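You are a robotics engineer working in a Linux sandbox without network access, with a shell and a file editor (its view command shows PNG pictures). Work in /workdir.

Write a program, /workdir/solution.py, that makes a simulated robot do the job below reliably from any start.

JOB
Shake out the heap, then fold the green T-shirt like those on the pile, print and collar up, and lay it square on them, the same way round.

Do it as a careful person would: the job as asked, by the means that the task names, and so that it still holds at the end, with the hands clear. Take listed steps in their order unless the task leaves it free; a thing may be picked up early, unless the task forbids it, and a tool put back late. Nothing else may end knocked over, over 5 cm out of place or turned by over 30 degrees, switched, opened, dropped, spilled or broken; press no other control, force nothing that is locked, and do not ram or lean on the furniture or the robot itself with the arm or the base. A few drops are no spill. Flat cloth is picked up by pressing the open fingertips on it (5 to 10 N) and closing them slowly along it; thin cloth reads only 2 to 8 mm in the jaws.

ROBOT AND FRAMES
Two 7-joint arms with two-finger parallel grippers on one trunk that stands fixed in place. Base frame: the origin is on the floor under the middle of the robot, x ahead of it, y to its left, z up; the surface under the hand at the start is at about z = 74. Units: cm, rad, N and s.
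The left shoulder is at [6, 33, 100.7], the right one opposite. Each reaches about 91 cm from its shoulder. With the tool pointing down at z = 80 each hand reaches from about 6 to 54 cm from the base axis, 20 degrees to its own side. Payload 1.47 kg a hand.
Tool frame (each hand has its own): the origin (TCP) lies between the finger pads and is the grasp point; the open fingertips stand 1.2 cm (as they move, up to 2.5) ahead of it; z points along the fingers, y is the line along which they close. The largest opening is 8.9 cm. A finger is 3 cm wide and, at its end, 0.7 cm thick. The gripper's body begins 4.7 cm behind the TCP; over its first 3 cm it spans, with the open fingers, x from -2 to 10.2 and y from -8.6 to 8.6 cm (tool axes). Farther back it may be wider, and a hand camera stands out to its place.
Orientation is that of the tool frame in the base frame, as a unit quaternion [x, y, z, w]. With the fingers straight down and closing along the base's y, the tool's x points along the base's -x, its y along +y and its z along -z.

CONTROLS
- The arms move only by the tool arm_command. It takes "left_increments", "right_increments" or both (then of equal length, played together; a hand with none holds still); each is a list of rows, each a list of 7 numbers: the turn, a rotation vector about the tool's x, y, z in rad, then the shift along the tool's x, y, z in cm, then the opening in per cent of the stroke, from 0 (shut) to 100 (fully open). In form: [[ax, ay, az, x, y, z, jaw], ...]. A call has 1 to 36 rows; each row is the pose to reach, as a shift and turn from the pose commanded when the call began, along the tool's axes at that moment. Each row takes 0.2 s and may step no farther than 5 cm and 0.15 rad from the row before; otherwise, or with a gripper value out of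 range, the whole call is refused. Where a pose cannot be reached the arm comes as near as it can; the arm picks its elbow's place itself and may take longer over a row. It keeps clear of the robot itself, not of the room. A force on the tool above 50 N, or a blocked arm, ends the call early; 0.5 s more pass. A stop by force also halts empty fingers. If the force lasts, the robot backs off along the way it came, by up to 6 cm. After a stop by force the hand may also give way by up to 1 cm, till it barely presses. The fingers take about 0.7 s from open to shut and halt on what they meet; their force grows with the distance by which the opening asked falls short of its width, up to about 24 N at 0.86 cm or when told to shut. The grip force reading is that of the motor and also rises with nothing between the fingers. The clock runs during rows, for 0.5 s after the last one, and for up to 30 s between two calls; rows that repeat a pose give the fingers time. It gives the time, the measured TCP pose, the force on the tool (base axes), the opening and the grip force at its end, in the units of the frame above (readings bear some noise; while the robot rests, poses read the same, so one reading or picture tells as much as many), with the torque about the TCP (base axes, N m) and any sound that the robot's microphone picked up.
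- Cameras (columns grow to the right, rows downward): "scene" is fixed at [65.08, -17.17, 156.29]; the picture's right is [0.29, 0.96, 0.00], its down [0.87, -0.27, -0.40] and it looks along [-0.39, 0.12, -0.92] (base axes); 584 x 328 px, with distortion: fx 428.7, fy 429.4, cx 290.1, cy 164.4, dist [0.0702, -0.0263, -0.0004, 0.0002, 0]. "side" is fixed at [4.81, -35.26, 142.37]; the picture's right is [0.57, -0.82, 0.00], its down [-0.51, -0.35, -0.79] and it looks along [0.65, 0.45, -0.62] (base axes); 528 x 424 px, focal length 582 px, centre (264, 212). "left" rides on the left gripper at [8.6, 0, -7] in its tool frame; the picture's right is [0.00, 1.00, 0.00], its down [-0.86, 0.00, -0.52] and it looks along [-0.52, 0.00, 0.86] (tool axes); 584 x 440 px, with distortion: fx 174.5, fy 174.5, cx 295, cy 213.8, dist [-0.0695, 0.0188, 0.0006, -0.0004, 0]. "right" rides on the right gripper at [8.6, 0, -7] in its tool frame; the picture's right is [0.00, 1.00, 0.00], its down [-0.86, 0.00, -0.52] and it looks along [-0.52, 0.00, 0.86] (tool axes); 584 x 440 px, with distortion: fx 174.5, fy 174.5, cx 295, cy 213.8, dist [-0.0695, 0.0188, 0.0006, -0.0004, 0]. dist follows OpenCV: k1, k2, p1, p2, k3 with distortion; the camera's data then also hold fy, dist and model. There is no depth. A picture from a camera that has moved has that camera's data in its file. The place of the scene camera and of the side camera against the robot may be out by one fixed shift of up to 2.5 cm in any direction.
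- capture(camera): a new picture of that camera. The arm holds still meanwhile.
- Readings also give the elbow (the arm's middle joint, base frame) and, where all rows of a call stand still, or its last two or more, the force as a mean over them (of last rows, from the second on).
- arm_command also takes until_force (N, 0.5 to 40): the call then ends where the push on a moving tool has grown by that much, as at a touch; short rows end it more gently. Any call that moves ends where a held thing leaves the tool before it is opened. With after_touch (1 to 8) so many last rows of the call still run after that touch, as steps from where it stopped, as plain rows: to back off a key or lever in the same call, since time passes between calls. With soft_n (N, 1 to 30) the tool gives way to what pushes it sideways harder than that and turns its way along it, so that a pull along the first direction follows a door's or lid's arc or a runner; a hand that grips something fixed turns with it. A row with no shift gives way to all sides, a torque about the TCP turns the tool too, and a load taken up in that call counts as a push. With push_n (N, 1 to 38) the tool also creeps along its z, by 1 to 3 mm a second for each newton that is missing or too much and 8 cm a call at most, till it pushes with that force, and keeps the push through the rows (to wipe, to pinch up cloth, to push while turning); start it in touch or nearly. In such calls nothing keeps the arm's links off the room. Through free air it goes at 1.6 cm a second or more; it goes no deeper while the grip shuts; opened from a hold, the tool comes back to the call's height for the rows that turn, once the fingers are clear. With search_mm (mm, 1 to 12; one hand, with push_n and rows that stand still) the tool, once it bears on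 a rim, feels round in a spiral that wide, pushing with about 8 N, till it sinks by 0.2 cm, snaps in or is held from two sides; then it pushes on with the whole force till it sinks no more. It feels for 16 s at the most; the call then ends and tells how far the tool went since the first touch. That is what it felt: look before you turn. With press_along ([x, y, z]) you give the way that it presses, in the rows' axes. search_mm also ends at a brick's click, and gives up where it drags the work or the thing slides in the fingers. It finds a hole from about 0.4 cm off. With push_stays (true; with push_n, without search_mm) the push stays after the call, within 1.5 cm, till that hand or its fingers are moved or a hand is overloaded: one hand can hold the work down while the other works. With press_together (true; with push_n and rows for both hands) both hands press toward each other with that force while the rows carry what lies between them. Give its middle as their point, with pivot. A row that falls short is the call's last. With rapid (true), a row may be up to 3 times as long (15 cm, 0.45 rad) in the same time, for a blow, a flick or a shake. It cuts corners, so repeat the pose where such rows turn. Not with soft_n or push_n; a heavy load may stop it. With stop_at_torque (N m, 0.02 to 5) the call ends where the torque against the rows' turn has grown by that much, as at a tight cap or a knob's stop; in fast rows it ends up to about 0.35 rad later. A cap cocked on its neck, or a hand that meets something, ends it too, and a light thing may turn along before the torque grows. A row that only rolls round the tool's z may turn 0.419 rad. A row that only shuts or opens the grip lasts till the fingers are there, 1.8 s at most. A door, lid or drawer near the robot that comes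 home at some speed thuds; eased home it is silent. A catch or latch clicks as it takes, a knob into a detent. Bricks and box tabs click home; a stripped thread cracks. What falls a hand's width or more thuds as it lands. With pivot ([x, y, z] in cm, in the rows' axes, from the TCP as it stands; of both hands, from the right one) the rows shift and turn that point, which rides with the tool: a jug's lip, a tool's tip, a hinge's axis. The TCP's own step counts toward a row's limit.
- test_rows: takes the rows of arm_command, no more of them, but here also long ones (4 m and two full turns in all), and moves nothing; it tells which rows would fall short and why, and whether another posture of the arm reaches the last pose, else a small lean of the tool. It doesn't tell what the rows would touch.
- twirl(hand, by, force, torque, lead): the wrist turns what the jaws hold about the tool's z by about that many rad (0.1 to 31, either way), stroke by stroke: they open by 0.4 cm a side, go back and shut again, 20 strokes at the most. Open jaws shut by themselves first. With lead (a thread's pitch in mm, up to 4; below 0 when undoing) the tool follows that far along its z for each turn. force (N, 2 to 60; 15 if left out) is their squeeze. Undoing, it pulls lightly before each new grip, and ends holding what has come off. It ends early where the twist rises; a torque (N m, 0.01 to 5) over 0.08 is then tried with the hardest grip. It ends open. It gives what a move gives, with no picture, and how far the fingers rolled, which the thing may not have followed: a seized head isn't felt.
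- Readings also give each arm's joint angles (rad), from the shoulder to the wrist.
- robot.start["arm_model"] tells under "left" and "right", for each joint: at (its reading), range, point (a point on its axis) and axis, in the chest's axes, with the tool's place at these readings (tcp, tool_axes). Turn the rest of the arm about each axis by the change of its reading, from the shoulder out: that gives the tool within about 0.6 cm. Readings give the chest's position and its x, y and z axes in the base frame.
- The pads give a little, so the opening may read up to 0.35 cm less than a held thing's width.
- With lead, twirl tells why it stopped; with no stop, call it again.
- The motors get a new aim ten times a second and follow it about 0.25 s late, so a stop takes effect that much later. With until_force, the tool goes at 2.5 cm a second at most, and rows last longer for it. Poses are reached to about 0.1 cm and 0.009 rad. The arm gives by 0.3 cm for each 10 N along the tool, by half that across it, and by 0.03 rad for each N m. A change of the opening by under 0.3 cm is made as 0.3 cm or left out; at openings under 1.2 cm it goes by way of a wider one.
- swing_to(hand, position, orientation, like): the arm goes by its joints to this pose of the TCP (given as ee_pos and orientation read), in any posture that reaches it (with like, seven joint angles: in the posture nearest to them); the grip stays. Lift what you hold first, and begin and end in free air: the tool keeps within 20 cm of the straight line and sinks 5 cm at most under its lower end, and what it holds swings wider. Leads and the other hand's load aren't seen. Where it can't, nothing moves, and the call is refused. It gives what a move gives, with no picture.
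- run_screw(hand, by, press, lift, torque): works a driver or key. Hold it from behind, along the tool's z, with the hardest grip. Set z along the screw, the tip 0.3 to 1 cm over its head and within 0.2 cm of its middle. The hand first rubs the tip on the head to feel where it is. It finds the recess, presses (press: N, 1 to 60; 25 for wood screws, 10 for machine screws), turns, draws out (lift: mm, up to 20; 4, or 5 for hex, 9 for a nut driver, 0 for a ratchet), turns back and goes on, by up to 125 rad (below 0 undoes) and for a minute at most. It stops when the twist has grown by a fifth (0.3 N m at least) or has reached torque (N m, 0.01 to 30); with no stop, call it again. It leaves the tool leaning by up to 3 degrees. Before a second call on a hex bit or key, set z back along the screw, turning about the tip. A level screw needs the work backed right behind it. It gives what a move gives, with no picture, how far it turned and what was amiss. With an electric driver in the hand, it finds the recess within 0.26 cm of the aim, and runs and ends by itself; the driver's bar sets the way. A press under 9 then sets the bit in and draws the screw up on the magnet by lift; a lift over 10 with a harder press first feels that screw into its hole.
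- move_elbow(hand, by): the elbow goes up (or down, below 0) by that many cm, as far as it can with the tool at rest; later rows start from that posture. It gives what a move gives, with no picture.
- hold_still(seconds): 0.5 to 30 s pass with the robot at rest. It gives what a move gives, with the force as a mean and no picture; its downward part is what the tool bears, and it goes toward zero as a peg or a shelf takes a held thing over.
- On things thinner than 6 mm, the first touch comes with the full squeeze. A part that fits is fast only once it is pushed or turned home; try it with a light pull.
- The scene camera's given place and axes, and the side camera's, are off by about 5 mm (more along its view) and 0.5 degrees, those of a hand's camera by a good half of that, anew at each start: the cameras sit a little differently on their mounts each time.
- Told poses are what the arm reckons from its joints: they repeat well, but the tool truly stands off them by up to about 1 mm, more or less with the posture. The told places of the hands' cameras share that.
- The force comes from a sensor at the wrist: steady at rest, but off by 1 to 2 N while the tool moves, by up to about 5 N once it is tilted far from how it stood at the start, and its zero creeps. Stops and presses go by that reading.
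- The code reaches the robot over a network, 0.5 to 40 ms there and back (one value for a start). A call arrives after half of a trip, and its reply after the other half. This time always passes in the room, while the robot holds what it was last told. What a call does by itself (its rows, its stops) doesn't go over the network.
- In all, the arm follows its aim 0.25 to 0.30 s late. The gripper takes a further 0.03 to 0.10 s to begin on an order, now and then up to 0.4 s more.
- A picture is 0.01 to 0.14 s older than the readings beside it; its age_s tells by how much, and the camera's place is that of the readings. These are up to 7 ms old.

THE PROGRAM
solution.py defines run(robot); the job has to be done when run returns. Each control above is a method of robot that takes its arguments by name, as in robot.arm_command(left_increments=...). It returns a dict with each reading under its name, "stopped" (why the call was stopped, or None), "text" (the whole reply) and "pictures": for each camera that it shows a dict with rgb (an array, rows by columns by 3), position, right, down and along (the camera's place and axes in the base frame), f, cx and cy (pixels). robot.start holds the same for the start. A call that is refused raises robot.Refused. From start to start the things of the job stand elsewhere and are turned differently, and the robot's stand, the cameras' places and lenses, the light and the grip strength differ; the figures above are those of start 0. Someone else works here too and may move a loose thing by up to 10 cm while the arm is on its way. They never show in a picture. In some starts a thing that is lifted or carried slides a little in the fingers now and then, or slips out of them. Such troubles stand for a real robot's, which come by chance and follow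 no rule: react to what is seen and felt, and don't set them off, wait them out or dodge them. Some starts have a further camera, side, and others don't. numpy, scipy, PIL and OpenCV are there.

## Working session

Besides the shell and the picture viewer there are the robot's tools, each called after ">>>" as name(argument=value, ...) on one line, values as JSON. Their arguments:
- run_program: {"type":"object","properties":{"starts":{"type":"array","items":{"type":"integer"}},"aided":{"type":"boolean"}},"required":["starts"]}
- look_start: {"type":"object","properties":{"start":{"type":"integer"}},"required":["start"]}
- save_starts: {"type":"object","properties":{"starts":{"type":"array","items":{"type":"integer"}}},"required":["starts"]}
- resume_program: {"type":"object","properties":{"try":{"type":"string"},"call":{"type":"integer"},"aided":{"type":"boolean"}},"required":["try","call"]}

Start 0 reads:
t: 0.0
left_ee_pos: [37.72, 10.55, 107.68]
left_orientation: [0.0, 1.0, 0.0, -0.001]
left_ft_force: [0.0, 0.0, 0.0]
left_torque: [0.0, 0.0, 0.0]
left_grip_width: 8.88
left_grip_force: 0.1
left_joint angles: [0.897, -0.314, -0.236, 2.035, -0.073, 1.414, -2.457]
left_elbow: [4.29, 36.98, 130.11]
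right_ee_pos: [42.55, -27.94, 106.16]
right_orientation: [0.0, 1.0, 0.0, 0.001]
right_ft_force: [0.0, 0.0, 0.0]
right_torque: [0.0, 0.0, 0.0]
right_grip_width: 8.88
right_grip_force: 0.0
right_joint angles: [1.492, -0.819, -0.916, 2.094, -0.62, 1.613, -2.407]
right_elbow: [8.7, -52.5, 122.99]
chest position: [-0.02, 0.0, 100.69]
chest axes: [[1.0, 0.0004, 0.0], [-0.0004, 1.0, 0.0], [0.0, 0.0, 1.0]]
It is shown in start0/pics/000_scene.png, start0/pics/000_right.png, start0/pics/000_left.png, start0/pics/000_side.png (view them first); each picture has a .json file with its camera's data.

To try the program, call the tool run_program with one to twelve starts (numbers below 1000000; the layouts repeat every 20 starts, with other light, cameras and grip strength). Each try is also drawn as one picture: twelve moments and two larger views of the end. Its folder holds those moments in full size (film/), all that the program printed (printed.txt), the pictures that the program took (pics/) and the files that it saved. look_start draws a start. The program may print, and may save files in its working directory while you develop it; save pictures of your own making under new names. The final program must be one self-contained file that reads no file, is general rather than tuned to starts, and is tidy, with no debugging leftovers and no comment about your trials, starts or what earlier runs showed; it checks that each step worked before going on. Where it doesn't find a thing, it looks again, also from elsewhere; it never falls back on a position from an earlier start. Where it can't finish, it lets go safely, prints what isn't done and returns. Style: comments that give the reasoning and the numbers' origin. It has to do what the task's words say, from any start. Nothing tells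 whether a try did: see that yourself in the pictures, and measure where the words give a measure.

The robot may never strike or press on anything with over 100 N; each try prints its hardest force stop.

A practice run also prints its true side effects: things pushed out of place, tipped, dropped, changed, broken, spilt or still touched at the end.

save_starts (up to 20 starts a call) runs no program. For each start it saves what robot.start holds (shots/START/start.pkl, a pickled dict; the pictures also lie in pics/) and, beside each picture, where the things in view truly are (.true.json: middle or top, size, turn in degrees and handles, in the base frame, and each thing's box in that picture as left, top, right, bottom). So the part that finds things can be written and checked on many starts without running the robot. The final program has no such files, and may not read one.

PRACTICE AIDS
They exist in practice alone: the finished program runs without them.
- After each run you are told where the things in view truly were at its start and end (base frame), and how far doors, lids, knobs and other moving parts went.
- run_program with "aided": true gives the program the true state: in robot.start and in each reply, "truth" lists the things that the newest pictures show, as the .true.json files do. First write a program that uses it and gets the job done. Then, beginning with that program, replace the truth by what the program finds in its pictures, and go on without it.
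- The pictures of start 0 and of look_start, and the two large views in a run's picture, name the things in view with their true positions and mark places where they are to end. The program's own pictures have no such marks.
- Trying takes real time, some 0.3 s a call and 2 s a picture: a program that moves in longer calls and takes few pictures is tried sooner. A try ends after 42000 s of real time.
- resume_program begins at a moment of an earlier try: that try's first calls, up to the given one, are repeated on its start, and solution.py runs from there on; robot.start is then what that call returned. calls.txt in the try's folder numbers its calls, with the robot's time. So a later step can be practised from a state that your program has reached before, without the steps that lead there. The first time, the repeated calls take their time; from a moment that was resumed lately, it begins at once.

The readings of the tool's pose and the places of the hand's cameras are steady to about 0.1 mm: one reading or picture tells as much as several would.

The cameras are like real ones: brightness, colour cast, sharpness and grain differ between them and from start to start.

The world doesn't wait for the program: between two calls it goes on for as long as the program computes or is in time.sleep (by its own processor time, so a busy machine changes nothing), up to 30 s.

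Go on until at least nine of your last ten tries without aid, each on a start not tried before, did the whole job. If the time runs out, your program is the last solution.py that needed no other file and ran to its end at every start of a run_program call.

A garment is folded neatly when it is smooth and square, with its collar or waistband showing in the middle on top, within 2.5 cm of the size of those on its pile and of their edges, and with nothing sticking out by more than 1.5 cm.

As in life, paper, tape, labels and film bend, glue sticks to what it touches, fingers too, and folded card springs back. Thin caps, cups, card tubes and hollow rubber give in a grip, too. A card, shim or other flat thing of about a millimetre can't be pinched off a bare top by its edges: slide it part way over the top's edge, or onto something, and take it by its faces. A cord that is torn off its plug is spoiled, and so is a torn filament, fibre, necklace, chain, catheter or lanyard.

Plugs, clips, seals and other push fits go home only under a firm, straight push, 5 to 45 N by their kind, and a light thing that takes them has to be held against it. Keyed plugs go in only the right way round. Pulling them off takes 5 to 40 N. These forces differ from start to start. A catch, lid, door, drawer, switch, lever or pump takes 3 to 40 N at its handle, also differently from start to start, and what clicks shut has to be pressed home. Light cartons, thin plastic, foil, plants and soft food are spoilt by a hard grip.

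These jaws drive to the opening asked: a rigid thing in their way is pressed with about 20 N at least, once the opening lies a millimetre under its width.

```bash
cd /workdir; ls -laR . | head -50; cat start0/pics/*.json; nproc; free -g; python3 -V; pip list 2>/dev/null
```

```text
.:
total 16
drwxr-xr-x  4 agent agent 4096 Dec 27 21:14 .
drwxr-xr-x 22 root  root  4096 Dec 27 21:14 ..
drwxr-xr-x  2 agent agent 4096 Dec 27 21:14 pics
drwxr-xr-x  3 agent agent 4096 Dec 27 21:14 start0

./pics:
total 8
drwxr-xr-x 2 agent agent 4096 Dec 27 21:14 .
drwxr-xr-x 4 agent agent 4096 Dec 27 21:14 ..

./start0:
total 12
drwxr-xr-x 3 agent agent 4096 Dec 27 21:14 .
drwxr-xr-x 4 agent agent 4096 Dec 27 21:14 ..
drwxr-xr-x 2 agent agent 4096 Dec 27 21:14 pics

./start0/pics:
total 1244
drwxr-xr-x 2 agent agent   4096 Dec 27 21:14 .
drwxr-xr-x 3 agent agent   4096 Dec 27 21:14 ..
-rw-r--r-- 1 agent agent    273 Jan  1  1970 000_left.json
-rw-r--r-- 1 agent agent 292185 Jan  1  1970 000_left.png
-rw-r--r-- 1 agent agent    274 Jan  1  1970 000_right.json
-rw-r--r-- 1 agent agent 375914 Jan  1  1970 000_right.png
-rw-r--r-- 1 agent agent    274 Jan  1  1970 000_scene.json
-rw-r--r-- 1 agent agent 257469 Jan  1  1970 000_scene.png
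-rw-r--r-- 1 agent agent    195 Jan  1  1970 000_side.json
-rw-r--r-- 1 agent agent 318824 Jan  1  1970 000_side.png
{"position": [29.09, 10.54, 114.69], "right": [-0.0017, 1.0, -0.0001], "down": [0.8572, 0.0015, 0.5149], "along": [0.5149, 0.0008, -0.8572], "f": 174.5, "cx": 295.0, "cy": 213.8, "fy": 174.5, "dist": [-0.0695, 0.0188, 0.0006, -0.0004, 0], "model": "radial", "age_s": 0.034}{"position": [33.91, -27.86, 113.17], "right": [-0.0007, 1.0, -0.0001], "down": [0.8555, 0.0006, 0.5178], "along": [0.5178, 0.0003, -0.8555], "f": 174.5, "cx": 295.0, "cy": 213.8, "fy": 174.5, "dist": [-0.0695, 0.0188, 0.0006, -0.0004, 0], "model": "radial", "age_s": 0.051}{"position": [65.08, -17.17, 156.29], "right": [0.2944, 0.9557, 0.0], "down": [0.8744, -0.2694, -0.4035], "along": [-0.3856, 0.1188, -0.915], "f": 428.7, "cx": 290.1, "cy": 164.4, "fy": 429.4, "dist": [0.0702, -0.0263, -0.0004, 0.0002, 0], "model": "radial", "age_s": 0.027}{"position": [4.81, -35.26, 142.37], "right": [0.5667, -0.8239, 0.0], "down": [-0.507, -0.3487, -0.7882], "along": [0.6494, 0.4467, -0.6154], "f": 582.5, "cx": 264.0, "cy": 212.0, "age_s": 0.017}2
               total        used        free      shared  buff/cache   available
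Mem:               3           0           3           0           0           3
Swap:              0           0           0
Python 3.13.15
```

View /workdir/start0/pics/000_scene.png

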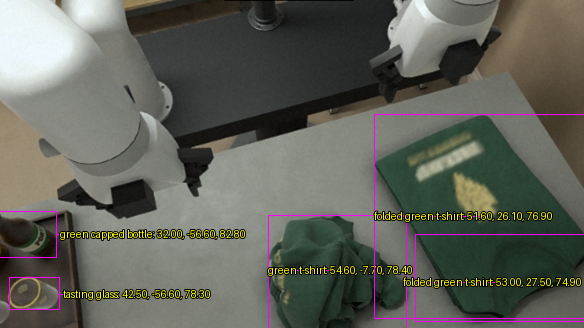

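View /workdir/start0/pics/000_side.png

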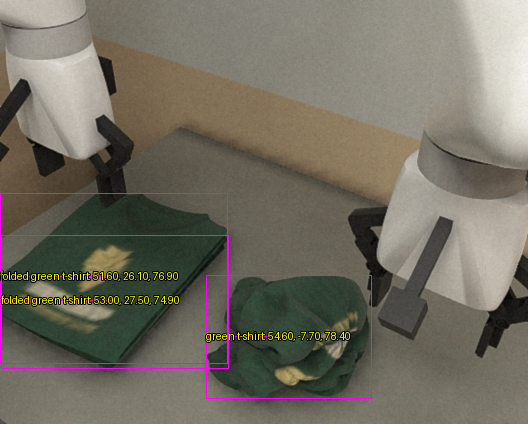

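View /workdir/start0/pics/000_left.png

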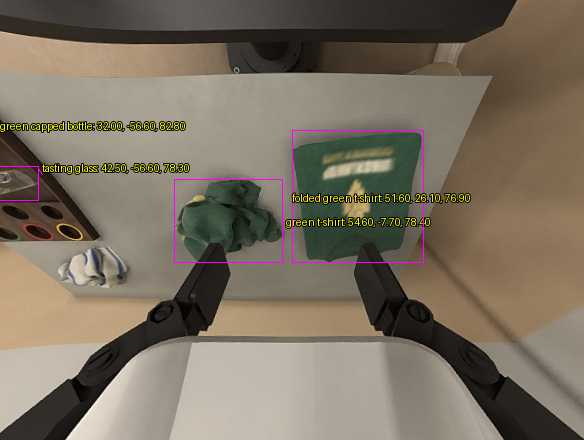

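View /workdir/start0/pics/000_right.png

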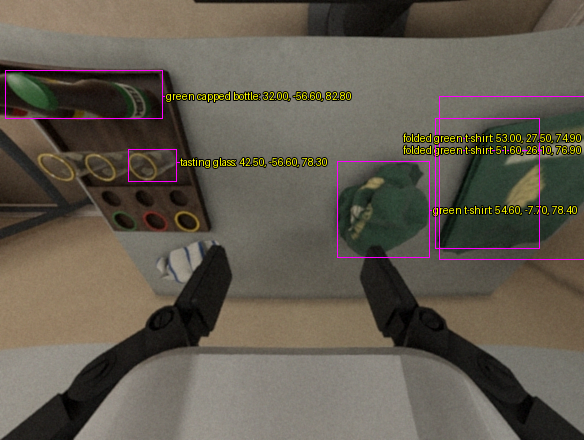

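>>> save_starts(starts=[0,1,2,3,4,5,6,7,8,9,10,11,12,13,14,15,16,17,18,19])

```text
shots/0: start.pkl, pics/000_scene.true.json, pics/000_right.true.json, pics/000_left.true.json, pics/000_side.true.json
shots/1: start.pkl, pics/000_scene.true.json, pics/000_right.true.json, pics/000_left.true.json, pics/000_side.true.json
shots/2: start.pkl, pics/000_scene.true.json, pics/000_right.true.json, pics/000_left.true.json, pics/000_side.true.json
shots/3: start.pkl, pics/000_scene.true.json, pics/000_right.true.json, pics/000_left.true.json, pics/000_side.true.json
shots/4: start.pkl, pics/000_scene.true.json, pics/000_right.true.json, pics/000_left.true.json, pics/000_side.true.json
shots/5: start.pkl, pics/000_scene.true.json, pics/000_right.true.json, pics/000_left.true.json, pics/000_side.true.json
shots/6: start.pkl, pics/000_scene.true.json, pics/000_right.true.json, pics/000_left.true.json, pics/000_side.true.json
shots/7: start.pkl, pics/000_scene.true.json, pics/000_right.true.json, pics/000_left.true.json, pics/000_side.true.json
shots/8: start.pkl, pics/000_scene.true.json, pics/000_right.true.json, pics/000_left.true.json, pics/000_side.true.json
shots/9: start.pkl, pics/000_scene.true.json, pics/000_right.true.json, pics/000_left.true.json, pics/000_side.true.json
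shots/10: start.pkl, pics/000_scene.true.json, pics/000_right.true.json, pics/000_left.true.json, pics/000_side.true.json
shots/11: start.pkl, pics/000_scene.true.json, pics/000_right.true.json, pics/000_left.true.json, pics/000_side.true.json
shots/12: start.pkl, pics/000_scene.true.json, pics/000_right.true.json, pics/000_left.true.json, pics/000_side.true.json
shots/13: start.pkl, pics/000_scene.true.json, pics/000_right.true.json, pics/000_left.true.json, pics/000_side.true.json
shots/14: start.pkl, pics/000_scene.true.json, pics/000_right.true.json, pics/000_left.true.json, pics/000_side.true.json
shots/15: start.pkl, pics/000_scene.true.json, pics/000_right.true.json, pics/000_left.true.json, pics/000_side.true.json
shots/16: start.pkl, pics/000_scene.true.json, pics/000_right.true.json, pics/000_left.true.json, pics/000_side.true.json
shots/17: start.pkl, pics/000_scene.true.json, pics/000_right.true.json, pics/000_left.true.json, pics/000_side.true.json
shots/18: start.pkl, pics/000_scene.true.json, pics/000_right.true.json, pics/000_left.true.json, pics/000_side.true.json
shots/19: start.pkl, pics/000_scene.true.json, pics/000_right.true.json, pics/000_left.true.json, pics/000_side.true.json
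```

```bash
cd /workdir; python3 -c "
import json,glob,pickle
for s in range(20):
    d=pickle.load(open(f'shots/{s}/start.pkl','rb'))
    print('---',s,list(d['pictures']), d['left_ee_pos'], d['right_ee_pos'], d['chest position'], d['pictures']['scene']['position'], d['pictures']['scene']['along'], d['pictures'].get('side',{}).get('position'))
    seen={}
    for f in glob.glob(f'shots/{s}/pics/*.true.json'):
        j=json.load(open(f))
        for t in (j if isinstance(j,list) else j.get('things',j)):
            seen[json.dumps({k:v for k,v in t.items() if k!='box'})]=1
    for k in sorted(seen): print('   ',k)
"
```

```text
--- 0 ['scene', 'right', 'left', 'side'] [37.72, 10.55, 107.68] [42.55, -27.94, 106.16] [-0.02, 0.0, 100.69] [ 65.08 -17.17 156.29] [-0.3856  0.1188 -0.915 ] [  4.81 -35.26 142.37]
    {"name": "folded green t-shirt", "centre": [51.6, 26.1, 76.9], "size": [28.6, 37.2, 2.0], "yaw": -82.0, "tilt": 0, "foot_top_z": [76.0, 77.9]}
    {"name": "folded green t-shirt", "centre": [53.0, 27.5, 74.9], "size": [28.6, 37.2, 2.0], "yaw": -84.0, "tilt": 0, "foot_top_z": [73.6, 76.2]}
    {"name": "green capped bottle", "centre": [32.0, -56.6, 82.8], "size": [4.9, 4.9, 16.4], "yaw": -90.0, "tilt": 0, "foot_top_z": [74.6, 91.0]}
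    {"name": "green t-shirt", "centre": [54.6, -7.7, 78.4], "corners": [[43.7, -0.6, 75.0], [48.3, -15.3, 80.1], [63.7, -14.8, 74.3], [61.2, 6.8, 74.7]], "top_z": 88.4, "own_corners": [[64.0, -6.9, 74.4], [53.6, -9.6, 74.2], [62.7, 4.8, 75.2], [61.5, -13.7, 74.1]], "lies_open": 0.12, "neck": [43.7, -4.6, 74.5]}
    {"name": "tasting glass", "centre": [42.5, -56.6, 78.3], "size": [5.0, 4.8, 7.4], "yaw": -90.0, "tilt": 0, "foot_top_z": [74.6, 82.0]}
--- 1 ['scene', 'right', 'left', 'side'] [43.77, 15.03, 106.2] [40.23, -22.95, 107.74] [0.0, 0.0, 100.69] [ 67.65  -4.72 155.21] [-0.4126  0.012  -0.9108] [  5.37 -31.8  141.21]
    {"name": "folded green t-shirt", "centre": [44.9, 28.5, 76.9], "size": [28.6, 37.2, 2.0], "yaw": -82.0, "tilt": 0, "foot_top_z": [76.0, 77.9]}
    {"name": "folded green t-shirt", "centre": [46.3, 29.9, 74.9], "size": [28.6, 37.2, 2.0], "yaw": -85.0, "tilt": 0, "foot_top_z": [73.6, 76.2]}
    {"name": "green capped bottle", "centre": [32.0, -56.6, 82.8], "size": [4.9, 4.9, 16.4], "yaw": -90.0, "tilt": 0, "foot_top_z": [74.6, 91.0]}
    {"name": "green t-shirt", "centre": [54.6, -7.7, 78.4], "corners": [[43.7, -0.6, 75.0], [48.3, -15.3, 80.1], [63.7, -14.8, 74.3], [61.2, 6.8, 74.7]], "top_z": 88.4, "own_corners": [[64.0, -6.9, 74.4], [53.6, -9.6, 74.2], [62.7, 4.8, 75.2], [61.5, -13.7, 74.1]], "lies_open": 0.12, "neck": [43.7, -4.6, 74.5]}
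--- 2 ['scene', 'right', 'left', 'side'] [37.96, 9.48, 109.19] [36.65, -13.81, 110.6] [-0.0, -0.01, 100.71] [ 47.01  -3.69 159.37] [-0.1101  0.0269 -0.9936] [ 80.74 -59.17 165.91]
    {"name": "folded green t-shirt", "centre": [51.8, 29.1, 76.9], "size": [28.6, 37.2, 2.0], "yaw": -97.0, "tilt": 0, "foot_top_z": [76.0, 77.9]}
    {"name": "folded green t-shirt", "centre": [53.4, 28.9, 74.9], "size": [28.6, 37.2, 2.0], "yaw": -99.0, "tilt": 0, "foot_top_z": [73.6, 76.2]}
    {"name": "green t-shirt", "centre": [53.0, -3.2, 78.4], "corners": [[43.9, 3.9, 74.3], [46.4, -17.8, 74.7], [63.9, -10.4, 75.0], [59.3, 4.3, 80.1]], "top_z": 88.4, "own_corners": [[43.6, -4.0, 74.4], [54.0, -1.4, 74.2], [45.0, -15.8, 75.2], [46.1, 2.7, 74.1]], "lies_open": 0.12, "neck": [63.9, -6.4, 74.5]}
--- 3 ['scene', 'right', 'left', 'side'] [37.8, 10.02, 112.03] [41.49, -20.57, 103.19] [0.01, 0.01, 100.71] [ 38.36  -0.89 160.33] [ 0.0569 -0.0298 -0.9979] [ 71.54  41.79 127.67]
    {"name": "folded green t-shirt", "centre": [53.6, 26.8, 76.9], "size": [28.6, 37.2, 2.0], "yaw": -101.0, "tilt": 0, "foot_top_z": [76.0, 77.9]}
    {"name": "folded green t-shirt", "centre": [55.1, 27.0, 74.9], "size": [28.6, 37.2, 2.0], "yaw": -103.0, "tilt": 0, "foot_top_z": [73.6, 76.2]}
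    {"name": "green capped bottle", "centre": [32.0, -56.6, 82.8], "size": [4.9, 4.9, 16.4], "yaw": -90.0, "tilt": 0, "foot_top_z": [74.6, 91.0]}
    {"name": "green t-shirt", "centre": [53.0, -3.2, 78.4], "corners": [[43.9, 3.9, 74.3], [46.4, -17.8, 74.7], [63.9, -10.4, 75.0], [59.3, 4.3, 80.1]], "top_z": 88.4, "own_corners": [[43.6, -4.0, 74.4], [54.0, -1.4, 74.2], [45.0, -15.8, 75.2], [46.1, 2.7, 74.1]], "lies_open": 0.12, "neck": [63.9, -6.4, 74.5]}
    {"name": "tasting glass", "centre": [42.5, -56.6, 78.3], "size": [5.0, 4.8, 7.4], "yaw": -90.0, "tilt": 0, "foot_top_z": [74.6, 82.0]}
--- 4 ['scene', 'right', 'left', 'side'] [38.39, 7.79, 107.22] [42.23, -28.16, 102.95] [-0.0, 0.01, 100.68] [ 59.26 -21.5  156.32] [-0.2752  0.265  -0.9242] [ 80.71  34.97 174.8 ]
    {"name": "folded green t-shirt", "centre": [47.5, 26.4, 76.9], "size": [28.6, 37.2, 2.0], "yaw": -101.0, "tilt": 0, "foot_top_z": [76.0, 77.9]}
    {"name": "folded green t-shirt", "centre": [49.0, 26.6, 74.9], "size": [28.6, 37.2, 2.0], "yaw": -103.0, "tilt": 0, "foot_top_z": [73.6, 76.2]}
    {"name": "green capped bottle", "centre": [32.0, -56.6, 82.8], "size": [4.9, 4.9, 16.4], "yaw": -90.0, "tilt": 0, "foot_top_z": [74.6, 91.0]}
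    {"name": "green t-shirt", "centre": [54.6, -7.7, 78.4], "corners": [[43.7, -0.6, 75.0], [48.3, -15.3, 80.1], [63.7, -14.8, 74.3], [61.2, 6.8, 74.7]], "top_z": 88.4, "own_corners": [[64.0, -6.9, 74.4], [53.6, -9.6, 74.2], [62.7, 4.8, 75.2], [61.5, -13.7, 74.1]], "lies_open": 0.12, "neck": [43.7, -4.6, 74.5]}
    {"name": "tasting glass", "centre": [42.5, -56.6, 78.3], "size": [5.0, 4.8, 7.4], "yaw": -90.0, "tilt": 0, "foot_top_z": [74.6, 82.0]}
    {"name": "tasting glass", "centre": [42.5, -65.0, 78.3], "size": [5.0, 4.8, 7.4], "yaw": -90.0, "tilt": 0, "foot_top_z": [74.6, 82.0]}
    {"name": "yellow capped bottle", "centre": [32.0, -65.0, 82.8], "size": [4.9, 4.9, 16.4], "yaw": -90.0, "tilt": 0, "foot_top_z": [74.6, 91.0]}
--- 5 ['scene', 'right', 'left', 'side'] [37.56, 11.34, 106.92] [42.97, -17.2, 106.42] [0.0, 0.02, 100.71] [ 65.26  -1.8  154.76] [-0.4021 -0.0212 -0.9154] [ 33.57 -52.74 135.06]
    {"name": "folded green t-shirt", "centre": [50.2, 27.5, 76.9], "size": [28.6, 37.2, 2.0], "yaw": -89.0, "tilt": 0, "foot_top_z": [76.0, 77.9]}
    {"name": "folded green t-shirt", "centre": [52.0, 28.0, 74.9], "size": [28.6, 37.2, 2.0], "yaw": -91.0, "tilt": 0, "foot_top_z": [73.6, 76.2]}
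    {"name": "green t-shirt", "centre": [53.0, -3.2, 78.4], "corners": [[43.9, 3.9, 74.3], [46.4, -17.8, 74.7], [63.9, -10.4, 75.0], [59.3, 4.3, 80.1]], "top_z": 88.4, "own_corners": [[43.6, -4.0, 74.4], [54.0, -1.4, 74.2], [45.0, -15.8, 75.2], [46.1, 2.7, 74.1]], "lies_open": 0.12, "neck": [63.9, -6.4, 74.5]}
--- 6 ['scene', 'right', 'left', 'side'] [36.92, 13.06, 111.96] [51.57, -33.6, 103.74] [-0.0, 0.0, 100.71] [ 67.94  -2.32 161.53] [-0.3641  0.0686 -0.9288] [ 10.47 -44.62 149.37]
    {"name": "folded green t-shirt", "centre": [47.9, 25.8, 76.9], "size": [28.6, 37.2, 2.0], "yaw": -85.0, "tilt": 0, "foot_top_z": [76.0, 77.9]}
    {"name": "folded green t-shirt", "centre": [49.4, 26.8, 74.9], "size": [28.6, 37.2, 2.0], "yaw": -88.0, "tilt": 0, "foot_top_z": [73.6, 76.2]}
    {"name": "green capped bottle", "centre": [32.0, -56.6, 82.8], "size": [4.9, 4.9, 16.4], "yaw": -90.0, "tilt": 0, "foot_top_z": [74.6, 91.0]}
    {"name": "green t-shirt", "centre": [54.6, -7.7, 78.4], "corners": [[43.7, -0.6, 75.0], [48.3, -15.3, 80.1], [63.7, -14.8, 74.3], [61.2, 6.8, 74.7]], "top_z": 88.4, "own_corners": [[64.0, -6.9, 74.4], [53.6, -9.6, 74.2], [62.7, 4.8, 75.2], [61.5, -13.7, 74.1]], "lies_open": 0.12, "neck": [43.7, -4.6, 74.5]}
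    {"name": "tasting glass", "centre": [42.5, -56.6, 78.3], "size": [5.0, 4.8, 7.4], "yaw": -90.0, "tilt": 0, "foot_top_z": [74.6, 82.0]}
    {"name": "tasting glass", "centre": [42.5, -65.0, 78.3], "size": [5.0, 4.8, 7.4], "yaw": -90.0, "tilt": 0, "foot_top_z": [74.6, 82.0]}
    {"name": "tasting tray", "centre": [44.5, -65.0, 75.1], "size": [27.6, 35.0, 2.2], "yaw": -90.0, "tilt": 0, "foot_top_z": [74.0, 76.2]}
    {"name": "yellow capped bottle", "centre": [32.0, -65.0, 82.8], "size": [4.9, 4.9, 16.4], "yaw": -90.0, "tilt": 0, "foot_top_z": [74.6, 91.0]}
--- 7 ['scene', 'right', 'left', 'side'] [37.48, 11.29, 111.88] [41.87, -19.74, 106.47] [0.0, -0.0, 100.71] [ 51.19  -0.72 159.66] [-0.1888 -0.034  -0.9814] [ 66.79 -52.84 129.58]
    {"name": "folded green t-shirt", "centre": [50.3, 31.0, 76.9], "size": [28.6, 37.2, 2.0], "yaw": -91.0, "tilt": 0, "foot_top_z": [76.0, 77.9]}
    {"name": "folded green t-shirt", "centre": [52.0, 31.2, 74.9], "size": [28.6, 37.2, 2.0], "yaw": -94.0, "tilt": 0, "foot_top_z": [73.6, 76.2]}
    {"name": "green t-shirt", "centre": [53.0, -3.2, 78.4], "corners": [[43.9, 3.9, 74.3], [46.4, -17.8, 74.7], [63.9, -10.4, 75.0], [59.3, 4.3, 80.1]], "top_z": 88.4, "own_corners": [[43.6, -4.0, 74.4], [54.0, -1.4, 74.2], [45.0, -15.8, 75.2], [46.1, 2.7, 74.1]], "lies_open": 0.12, "neck": [63.9, -6.4, 74.5]}
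--- 8 ['scene', 'right', 'left', 'side'] [42.97, 17.19, 102.95] [36.32, -14.62, 108.42] [-0.01, -0.02, 100.71] [ 35.57  -1.3  159.86] [ 0.1106 -0.0213 -0.9936] [ 67.95 -47.99 126.66]
    {"name": "folded green t-shirt", "centre": [45.5, 24.8, 76.9], "size": [28.6, 37.2, 2.0], "yaw": -78.0, "tilt": 0, "foot_top_z": [76.0, 77.9]}
    {"name": "folded green t-shirt", "centre": [46.8, 26.1, 74.9], "size": [28.6, 37.2, 2.0], "yaw": -80.0, "tilt": 0, "foot_top_z": [73.6, 76.2]}
    {"name": "green t-shirt", "centre": [53.0, -3.2, 78.4], "corners": [[43.9, 3.9, 74.3], [46.4, -17.8, 74.7], [63.9, -10.4, 75.0], [59.3, 4.3, 80.1]], "top_z": 88.4, "own_corners": [[43.6, -4.0, 74.4], [54.0, -1.4, 74.2], [45.0, -15.8, 75.2], [46.1, 2.7, 74.1]], "lies_open": 0.12, "neck": [63.9, -6.4, 74.5]}
--- 9 ['scene', 'right', 'left', 'side'] [45.59, 8.06, 103.23] [40.71, -22.05, 103.52] [-0.0, -0.0, 100.69] [ 59.95 -17.62 156.12] [-0.2926  0.201  -0.9349] [ 52.61  43.58 133.12]
    {"name": "folded green t-shirt", "centre": [49.2, 26.7, 76.9], "size": [28.6, 37.2, 2.0], "yaw": -98.0, "tilt": 0, "foot_top_z": [76.0, 77.9]}
    {"name": "folded green t-shirt", "centre": [50.8, 26.7, 74.9], "size": [28.6, 37.2, 2.0], "yaw": -101.0, "tilt": 0, "foot_top_z": [73.6, 76.2]}
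    {"name": "green capped bottle", "centre": [32.0, -56.6, 82.8], "size": [4.9, 4.9, 16.4], "yaw": -90.0, "tilt": 0, "foot_top_z": [74.6, 91.0]}
    {"name": "green t-shirt", "centre": [54.6, -7.7, 78.4], "corners": [[43.7, -0.6, 75.0], [48.3, -15.3, 80.1], [63.7, -14.8, 74.3], [61.2, 6.8, 74.7]], "top_z": 88.4, "own_corners": [[64.0, -6.9, 74.4], [53.6, -9.6, 74.2], [62.7, 4.8, 75.2], [61.5, -13.7, 74.1]], "lies_open": 0.12, "neck": [43.7, -4.6, 74.5]}
    {"name": "tasting glass", "centre": [42.5, -56.6, 78.3], "size": [5.0, 4.8, 7.4], "yaw": -90.0, "tilt": 0, "foot_top_z": [74.6, 82.0]}
--- 10 ['scene', 'right', 'left', 'side'] [37.77, 10.25, 110.54] [40.83, -21.89, 107.21] [-0.0, 0.02, 100.69] [ 62.53  -4.27 156.84] [-0.3426 -0.0166 -0.9393] [  5.34 -33.44 140.9 ]
    {"name": "folded green t-shirt", "centre": [48.3, 27.7, 76.9], "size": [28.6, 37.2, 2.0], "yaw": -96.0, "tilt": 0, "foot_top_z": [76.0, 77.9]}
    {"name": "folded green t-shirt", "centre": [49.9, 27.5, 74.9], "size": [28.6, 37.2, 2.0], "yaw": -99.0, "tilt": 0, "foot_top_z": [73.6, 76.2]}
    {"name": "green capped bottle", "centre": [32.0, -56.6, 82.8], "size": [4.9, 4.9, 16.4], "yaw": -90.0, "tilt": 0, "foot_top_z": [74.6, 91.0]}
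    {"name": "green t-shirt", "centre": [54.6, -7.7, 78.4], "corners": [[43.7, -0.6, 75.0], [48.3, -15.3, 80.1], [63.7, -14.8, 74.3], [61.2, 6.8, 74.7]], "top_z": 88.4, "own_corners": [[64.0, -6.9, 74.4], [53.6, -9.6, 74.2], [62.7, 4.8, 75.2], [61.5, -13.7, 74.1]], "lies_open": 0.12, "neck": [43.7, -4.6, 74.5]}
--- 11 ['scene', 'right', 'left', 'side'] [36.93, 13.02, 110.8] [41.09, -21.36, 103.42] [0.0, -0.01, 100.67] [ 63.37  -8.99 157.66] [-0.3423  0.0738 -0.9367] [ 69.52  55.02 172.33]
    {"name": "folded green t-shirt", "centre": [46.7, 28.8, 76.9], "size": [28.6, 37.2, 2.0], "yaw": -89.0, "tilt": 0, "foot_top_z": [76.0, 77.9]}
    {"name": "folded green t-shirt", "centre": [48.4, 29.3, 74.9], "size": [28.6, 37.2, 2.0], "yaw": -91.0, "tilt": 0, "foot_top_z": [73.6, 76.2]}
    {"name": "green capped bottle", "centre": [32.0, -56.6, 82.8], "size": [4.9, 4.9, 16.4], "yaw": -90.0, "tilt": 0, "foot_top_z": [74.6, 91.0]}
    {"name": "green t-shirt", "centre": [54.6, -7.7, 78.4], "corners": [[43.7, -0.6, 75.0], [48.3, -15.3, 80.1], [63.7, -14.8, 74.3], [61.2, 6.8, 74.7]], "top_z": 88.4, "own_corners": [[64.0, -6.9, 74.4], [53.6, -9.6, 74.2], [62.7, 4.8, 75.2], [61.5, -13.7, 74.1]], "lies_open": 0.12, "neck": [43.7, -4.6, 74.5]}
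    {"name": "tasting glass", "centre": [42.5, -56.6, 78.3], "size": [5.0, 4.8, 7.4], "yaw": -90.0, "tilt": 0, "foot_top_z": [74.6, 82.0]}
--- 12 ['scene', 'right', 'left', 'side'] [43.77, 14.96, 102.59] [39.84, -23.57, 108.88] [0.01, -0.01, 100.69] [ 59.92  -8.03 158.86] [-0.283  -0.0833 -0.9555] [ 78.13  51.51 171.29]
    {"name": "folded green t-shirt", "centre": [49.5, 25.5, 76.9], "size": [28.6, 37.2, 2.0], "yaw": -90.0, "tilt": 0, "foot_top_z": [76.0, 77.9]}
    {"name": "folded green t-shirt", "centre": [51.2, 25.8, 74.9], "size": [28.6, 37.2, 2.0], "yaw": -93.0, "tilt": 0, "foot_top_z": [73.6, 76.2]}
    {"name": "green capped bottle", "centre": [32.0, -56.6, 82.8], "size": [4.9, 4.9, 16.4], "yaw": -90.0, "tilt": 0, "foot_top_z": [74.6, 91.0]}
    {"name": "green t-shirt", "centre": [54.6, -7.7, 78.4], "corners": [[43.7, -0.6, 75.0], [48.3, -15.3, 80.1], [63.7, -14.8, 74.3], [61.2, 6.8, 74.7]], "top_z": 88.4, "own_corners": [[64.0, -6.9, 74.4], [53.6, -9.6, 74.2], [62.7, 4.8, 75.2], [61.5, -13.7, 74.1]], "lies_open": 0.12, "neck": [43.7, -4.6, 74.5]}
--- 13 ['scene', 'right', 'left', 'side'] [45.02, 10.71, 105.17] [34.35, -18.92, 110.92] [-0.0, -0.01, 100.71] [ 57.09  12.29 156.62] [-0.2673 -0.3559 -0.8955] [ 76.72 -48.19 127.85]
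    {"name": "folded green t-shirt", "centre": [52.5, 24.3, 76.9], "size": [28.6, 37.2, 2.0], "yaw": -95.0, "tilt": 0, "foot_top_z": [76.0, 77.9]}
    {"name": "folded green t-shirt", "centre": [54.2, 24.0, 74.9], "size": [28.6, 37.2, 2.0], "yaw": -97.0, "tilt": 0, "foot_top_z": [73.6, 76.2]}
    {"name": "green t-shirt", "centre": [54.6, -7.7, 78.4], "corners": [[43.7, -0.6, 75.0], [48.3, -15.3, 80.1], [63.7, -14.8, 74.3], [61.2, 6.8, 74.7]], "top_z": 88.4, "own_corners": [[64.0, -6.9, 74.4], [53.6, -9.6, 74.2], [62.7, 4.8, 75.2], [61.5, -13.7, 74.1]], "lies_open": 0.12, "neck": [43.7, -4.6, 74.5]}
--- 14 ['scene', 'right', 'left', 'side'] [45.4, 8.98, 103.16] [41.72, -26.64, 107.37] [-0.01, -0.01, 100.7] [ 64.06 -16.63 155.2 ] [-0.3731  0.0107 -0.9277] [ 54.67  42.25 131.74]
    {"name": "folded green t-shirt", "centre": [52.4, 26.1, 76.9], "size": [28.6, 37.2, 2.0], "yaw": -90.0, "tilt": 0, "foot_top_z": [76.0, 77.9]}
    {"name": "folded green t-shirt", "centre": [54.1, 26.4, 74.9], "size": [28.6, 37.2, 2.0], "yaw": -92.0, "tilt": 0, "foot_top_z": [73.6, 76.2]}
    {"name": "green capped bottle", "centre": [32.0, -56.6, 82.8], "size": [4.9, 4.9, 16.4], "yaw": -90.0, "tilt": 0, "foot_top_z": [74.6, 91.0]}
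    {"name": "green t-shirt", "centre": [54.6, -7.7, 78.4], "corners": [[43.7, -0.6, 75.0], [48.3, -15.3, 80.1], [63.7, -14.8, 74.3], [61.2, 6.8, 74.7]], "top_z": 88.4, "own_corners": [[64.0, -6.9, 74.4], [53.6, -9.6, 74.2], [62.7, 4.8, 75.2], [61.5, -13.7, 74.1]], "lies_open": 0.12, "neck": [43.7, -4.6, 74.5]}
    {"name": "tasting glass", "centre": [42.5, -56.6, 78.3], "size": [5.0, 4.8, 7.4], "yaw": -90.0, "tilt": 0, "foot_top_z": [74.6, 82.0]}
--- 15 ['scene', 'right', 'left', 'side'] [45.7, 7.48, 102.61] [34.95, -17.57, 109.85] [-0.01, 0.01, 100.69] [ 57.18   1.72 157.61] [-0.2693 -0.1559 -0.9504] [ 75.62 -48.05 129.07]
    {"name": "folded green t-shirt", "centre": [47.2, 28.3, 76.9], "size": [28.6, 37.2, 2.0], "yaw": -89.0, "tilt": 0, "foot_top_z": [76.0, 77.9]}
    {"name": "folded green t-shirt", "centre": [48.9, 28.7, 74.9], "size": [28.6, 37.2, 2.0], "yaw": -92.0, "tilt": 0, "foot_top_z": [73.6, 76.2]}
    {"name": "green t-shirt", "centre": [54.6, -7.7, 78.4], "corners": [[43.7, -0.6, 75.0], [48.3, -15.3, 80.1], [63.7, -14.8, 74.3], [61.2, 6.8, 74.7]], "top_z": 88.4, "own_corners": [[64.0, -6.9, 74.4], [53.6, -9.6, 74.2], [62.7, 4.8, 75.2], [61.5, -13.7, 74.1]], "lies_open": 0.12, "neck": [43.7, -4.6, 74.5]}
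--- 16 ['scene', 'right', 'left', 'side'] [37.41, 11.49, 109.35] [46.14, -31.81, 104.72] [0.0, -0.01, 100.71] [ 31.74   4.21 161.72] [ 0.1897 -0.1916 -0.963 ] [ 76.69  34.16 134.26]
    {"name": "folded green t-shirt", "centre": [55.5, 24.8, 76.9], "size": [28.6, 37.2, 2.0], "yaw": -78.0, "tilt": 0, "foot_top_z": [76.0, 77.9]}
    {"name": "folded green t-shirt", "centre": [56.8, 26.1, 74.9], "size": [28.6, 37.2, 2.0], "yaw": -81.0, "tilt": 0, "foot_top_z": [73.6, 76.2]}
    {"name": "green capped bottle", "centre": [32.0, -56.6, 82.8], "size": [4.9, 4.9, 16.4], "yaw": -90.0, "tilt": 0, "foot_top_z": [74.6, 91.0]}
    {"name": "green t-shirt", "centre": [54.6, -7.7, 78.4], "corners": [[43.7, -0.6, 75.0], [48.3, -15.3, 80.1], [63.7, -14.8, 74.3], [61.2, 6.8, 74.7]], "top_z": 88.4, "own_corners": [[64.0, -6.9, 74.4], [53.6, -9.6, 74.2], [62.7, 4.8, 75.2], [61.5, -13.7, 74.1]], "lies_open": 0.12, "neck": [43.7, -4.6, 74.5]}
    {"name": "tasting glass", "centre": [42.5, -56.6, 78.3], "size": [5.0, 4.8, 7.4], "yaw": -90.0, "tilt": 0, "foot_top_z": [74.6, 82.0]}
    {"name": "tasting glass", "centre": [42.5, -65.0, 78.3], "size": [5.0, 4.8, 7.4], "yaw": -90.0, "tilt": 0, "foot_top_z": [74.6, 82.0]}
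    {"name": "tasting tray", "centre": [44.5, -65.0, 75.1], "size": [27.6, 35.0, 2.2], "yaw": -90.0, "tilt": 0, "foot_top_z": [74.0, 76.2]}
    {"name": "yellow capped bottle", "centre": [32.0, -65.0, 82.8], "size": [4.9, 4.9, 16.4], "yaw": -90.0, "tilt": 0, "foot_top_z": [74.6, 91.0]}
--- 17 ['scene', 'right', 'left', 'side'] [41.98, 19.5, 104.07] [42.71, -17.89, 103.38] [-0.01, 0.01, 100.71] [ 66.11   4.84 154.64] [-0.418  -0.0631 -0.9063] [ -0.94 -34.15 129.74]
    {"name": "folded green t-shirt", "centre": [46.6, 29.1, 76.9], "size": [28.6, 37.2, 2.0], "yaw": -85.0, "tilt": 0, "foot_top_z": [76.0, 77.9]}
    {"name": "folded green t-shirt", "centre": [48.1, 30.0, 74.9], "size": [28.6, 37.2, 2.0], "yaw": -88.0, "tilt": 0, "foot_top_z": [73.6, 76.2]}
    {"name": "green t-shirt", "centre": [53.0, -3.2, 78.4], "corners": [[43.9, 3.9, 74.3], [46.4, -17.8, 74.7], [63.9, -10.4, 75.0], [59.3, 4.3, 80.1]], "top_z": 88.4, "own_corners": [[43.6, -4.0, 74.4], [54.0, -1.4, 74.2], [45.0, -15.8, 75.2], [46.1, 2.7, 74.1]], "lies_open": 0.12, "neck": [63.9, -6.4, 74.5]}
--- 18 ['scene', 'right', 'left', 'side'] [37.21, 12.08, 109.05] [40.87, -21.67, 109.25] [0.01, 0.01, 100.69] [ 65.25   6.1  154.7 ] [-0.3525 -0.2325 -0.9065] [ 59.93 -50.67 136.96]
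    {"name": "folded green t-shirt", "centre": [50.6, 28.1, 76.9], "size": [28.6, 37.2, 2.0], "yaw": -93.0, "tilt": 0, "foot_top_z": [76.0, 77.9]}
    {"name": "folded green t-shirt", "centre": [52.3, 28.0, 74.9], "size": [28.6, 37.2, 2.0], "yaw": -96.0, "tilt": 0, "foot_top_z": [73.6, 76.2]}
    {"name": "green t-shirt", "centre": [54.6, -7.7, 78.4], "corners": [[43.7, -0.6, 75.0], [48.3, -15.3, 80.1], [63.7, -14.8, 74.3], [61.2, 6.8, 74.7]], "top_z": 88.4, "own_corners": [[64.0, -6.9, 74.4], [53.6, -9.6, 74.2], [62.7, 4.8, 75.2], [61.5, -13.7, 74.1]], "lies_open": 0.12, "neck": [43.7, -4.6, 74.5]}
--- 19 ['scene', 'right', 'left', 'side'] [37.76, 10.29, 112.06] [40.34, -22.65, 104.11] [0.0, -0.02, 100.69] [ 46.28  -0.71 160.86] [-0.0939 -0.0333 -0.995 ] [ 45.42 -59.65 133.26]
    {"name": "folded green t-shirt", "centre": [52.9, 27.7, 76.9], "size": [28.6, 37.2, 2.0], "yaw": -102.0, "tilt": 0, "foot_top_z": [76.0, 77.9]}
    {"name": "folded green t-shirt", "centre": [54.5, 28.1, 74.9], "size": [28.6, 37.2, 2.0], "yaw": -105.0, "tilt": 0, "foot_top_z": [73.6, 76.2]}
    {"name": "green capped bottle", "centre": [32.0, -56.6, 82.8], "size": [4.9, 4.9, 16.4], "yaw": -90.0, "tilt": 0, "foot_top_z": [74.6, 91.0]}
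    {"name": "green t-shirt", "centre": [53.0, -3.2, 78.4], "corners": [[43.9, 3.9, 74.3], [46.4, -17.8, 74.7], [63.9, -10.4, 75.0], [59.3, 4.3, 80.1]], "top_z": 88.4, "own_corners": [[43.6, -4.0, 74.4], [54.0, -1.4, 74.2], [45.0, -15.8, 75.2], [46.1, 2.7, 74.1]], "lies_open": 0.12, "neck": [63.9, -6.4, 74.5]}
    {"name": "tasting glass", "centre": [42.5, -56.6, 78.3], "size": [5.0, 4.8, 7.4], "yaw": -90.0, "tilt": 0, "foot_top_z": [74.6, 82.0]}
```

```bash
cd /workdir; mkdir -p dev view; cat > dev/montage.py <<'E'
import pickle,numpy as np,cv2,sys
for cam in ['scene','left','right','side']:
    ims=[]
    for s in range(20):
        d=pickle.load(open(f'shots/{s}/start.pkl','rb'))
        im=d['pictures'][cam]['rgb'][:,:,::-1].copy()
        im=cv2.resize(im,(438,int(438*im.shape[0]/im.shape[1]))) if cam!='side' else cv2.resize(im,(400,300))
        cv2.putText(im,str(s),(5,25),0,0.9,(0,255,255),2)
        ims.append(im)
    h=max(i.shape[0] for i in ims)
    ims=[np.pad(i,((0,h-i.shape[0]),(0,0),(0,0))) for i in ims]
    cv2.imwrite(f'view/all_{cam}.jpg',np.vstack([np.hstack(ims[i*4:i*4+4]) for i in range(5)]))
E
python3 dev/montage.py
```

```text
(no output)
```

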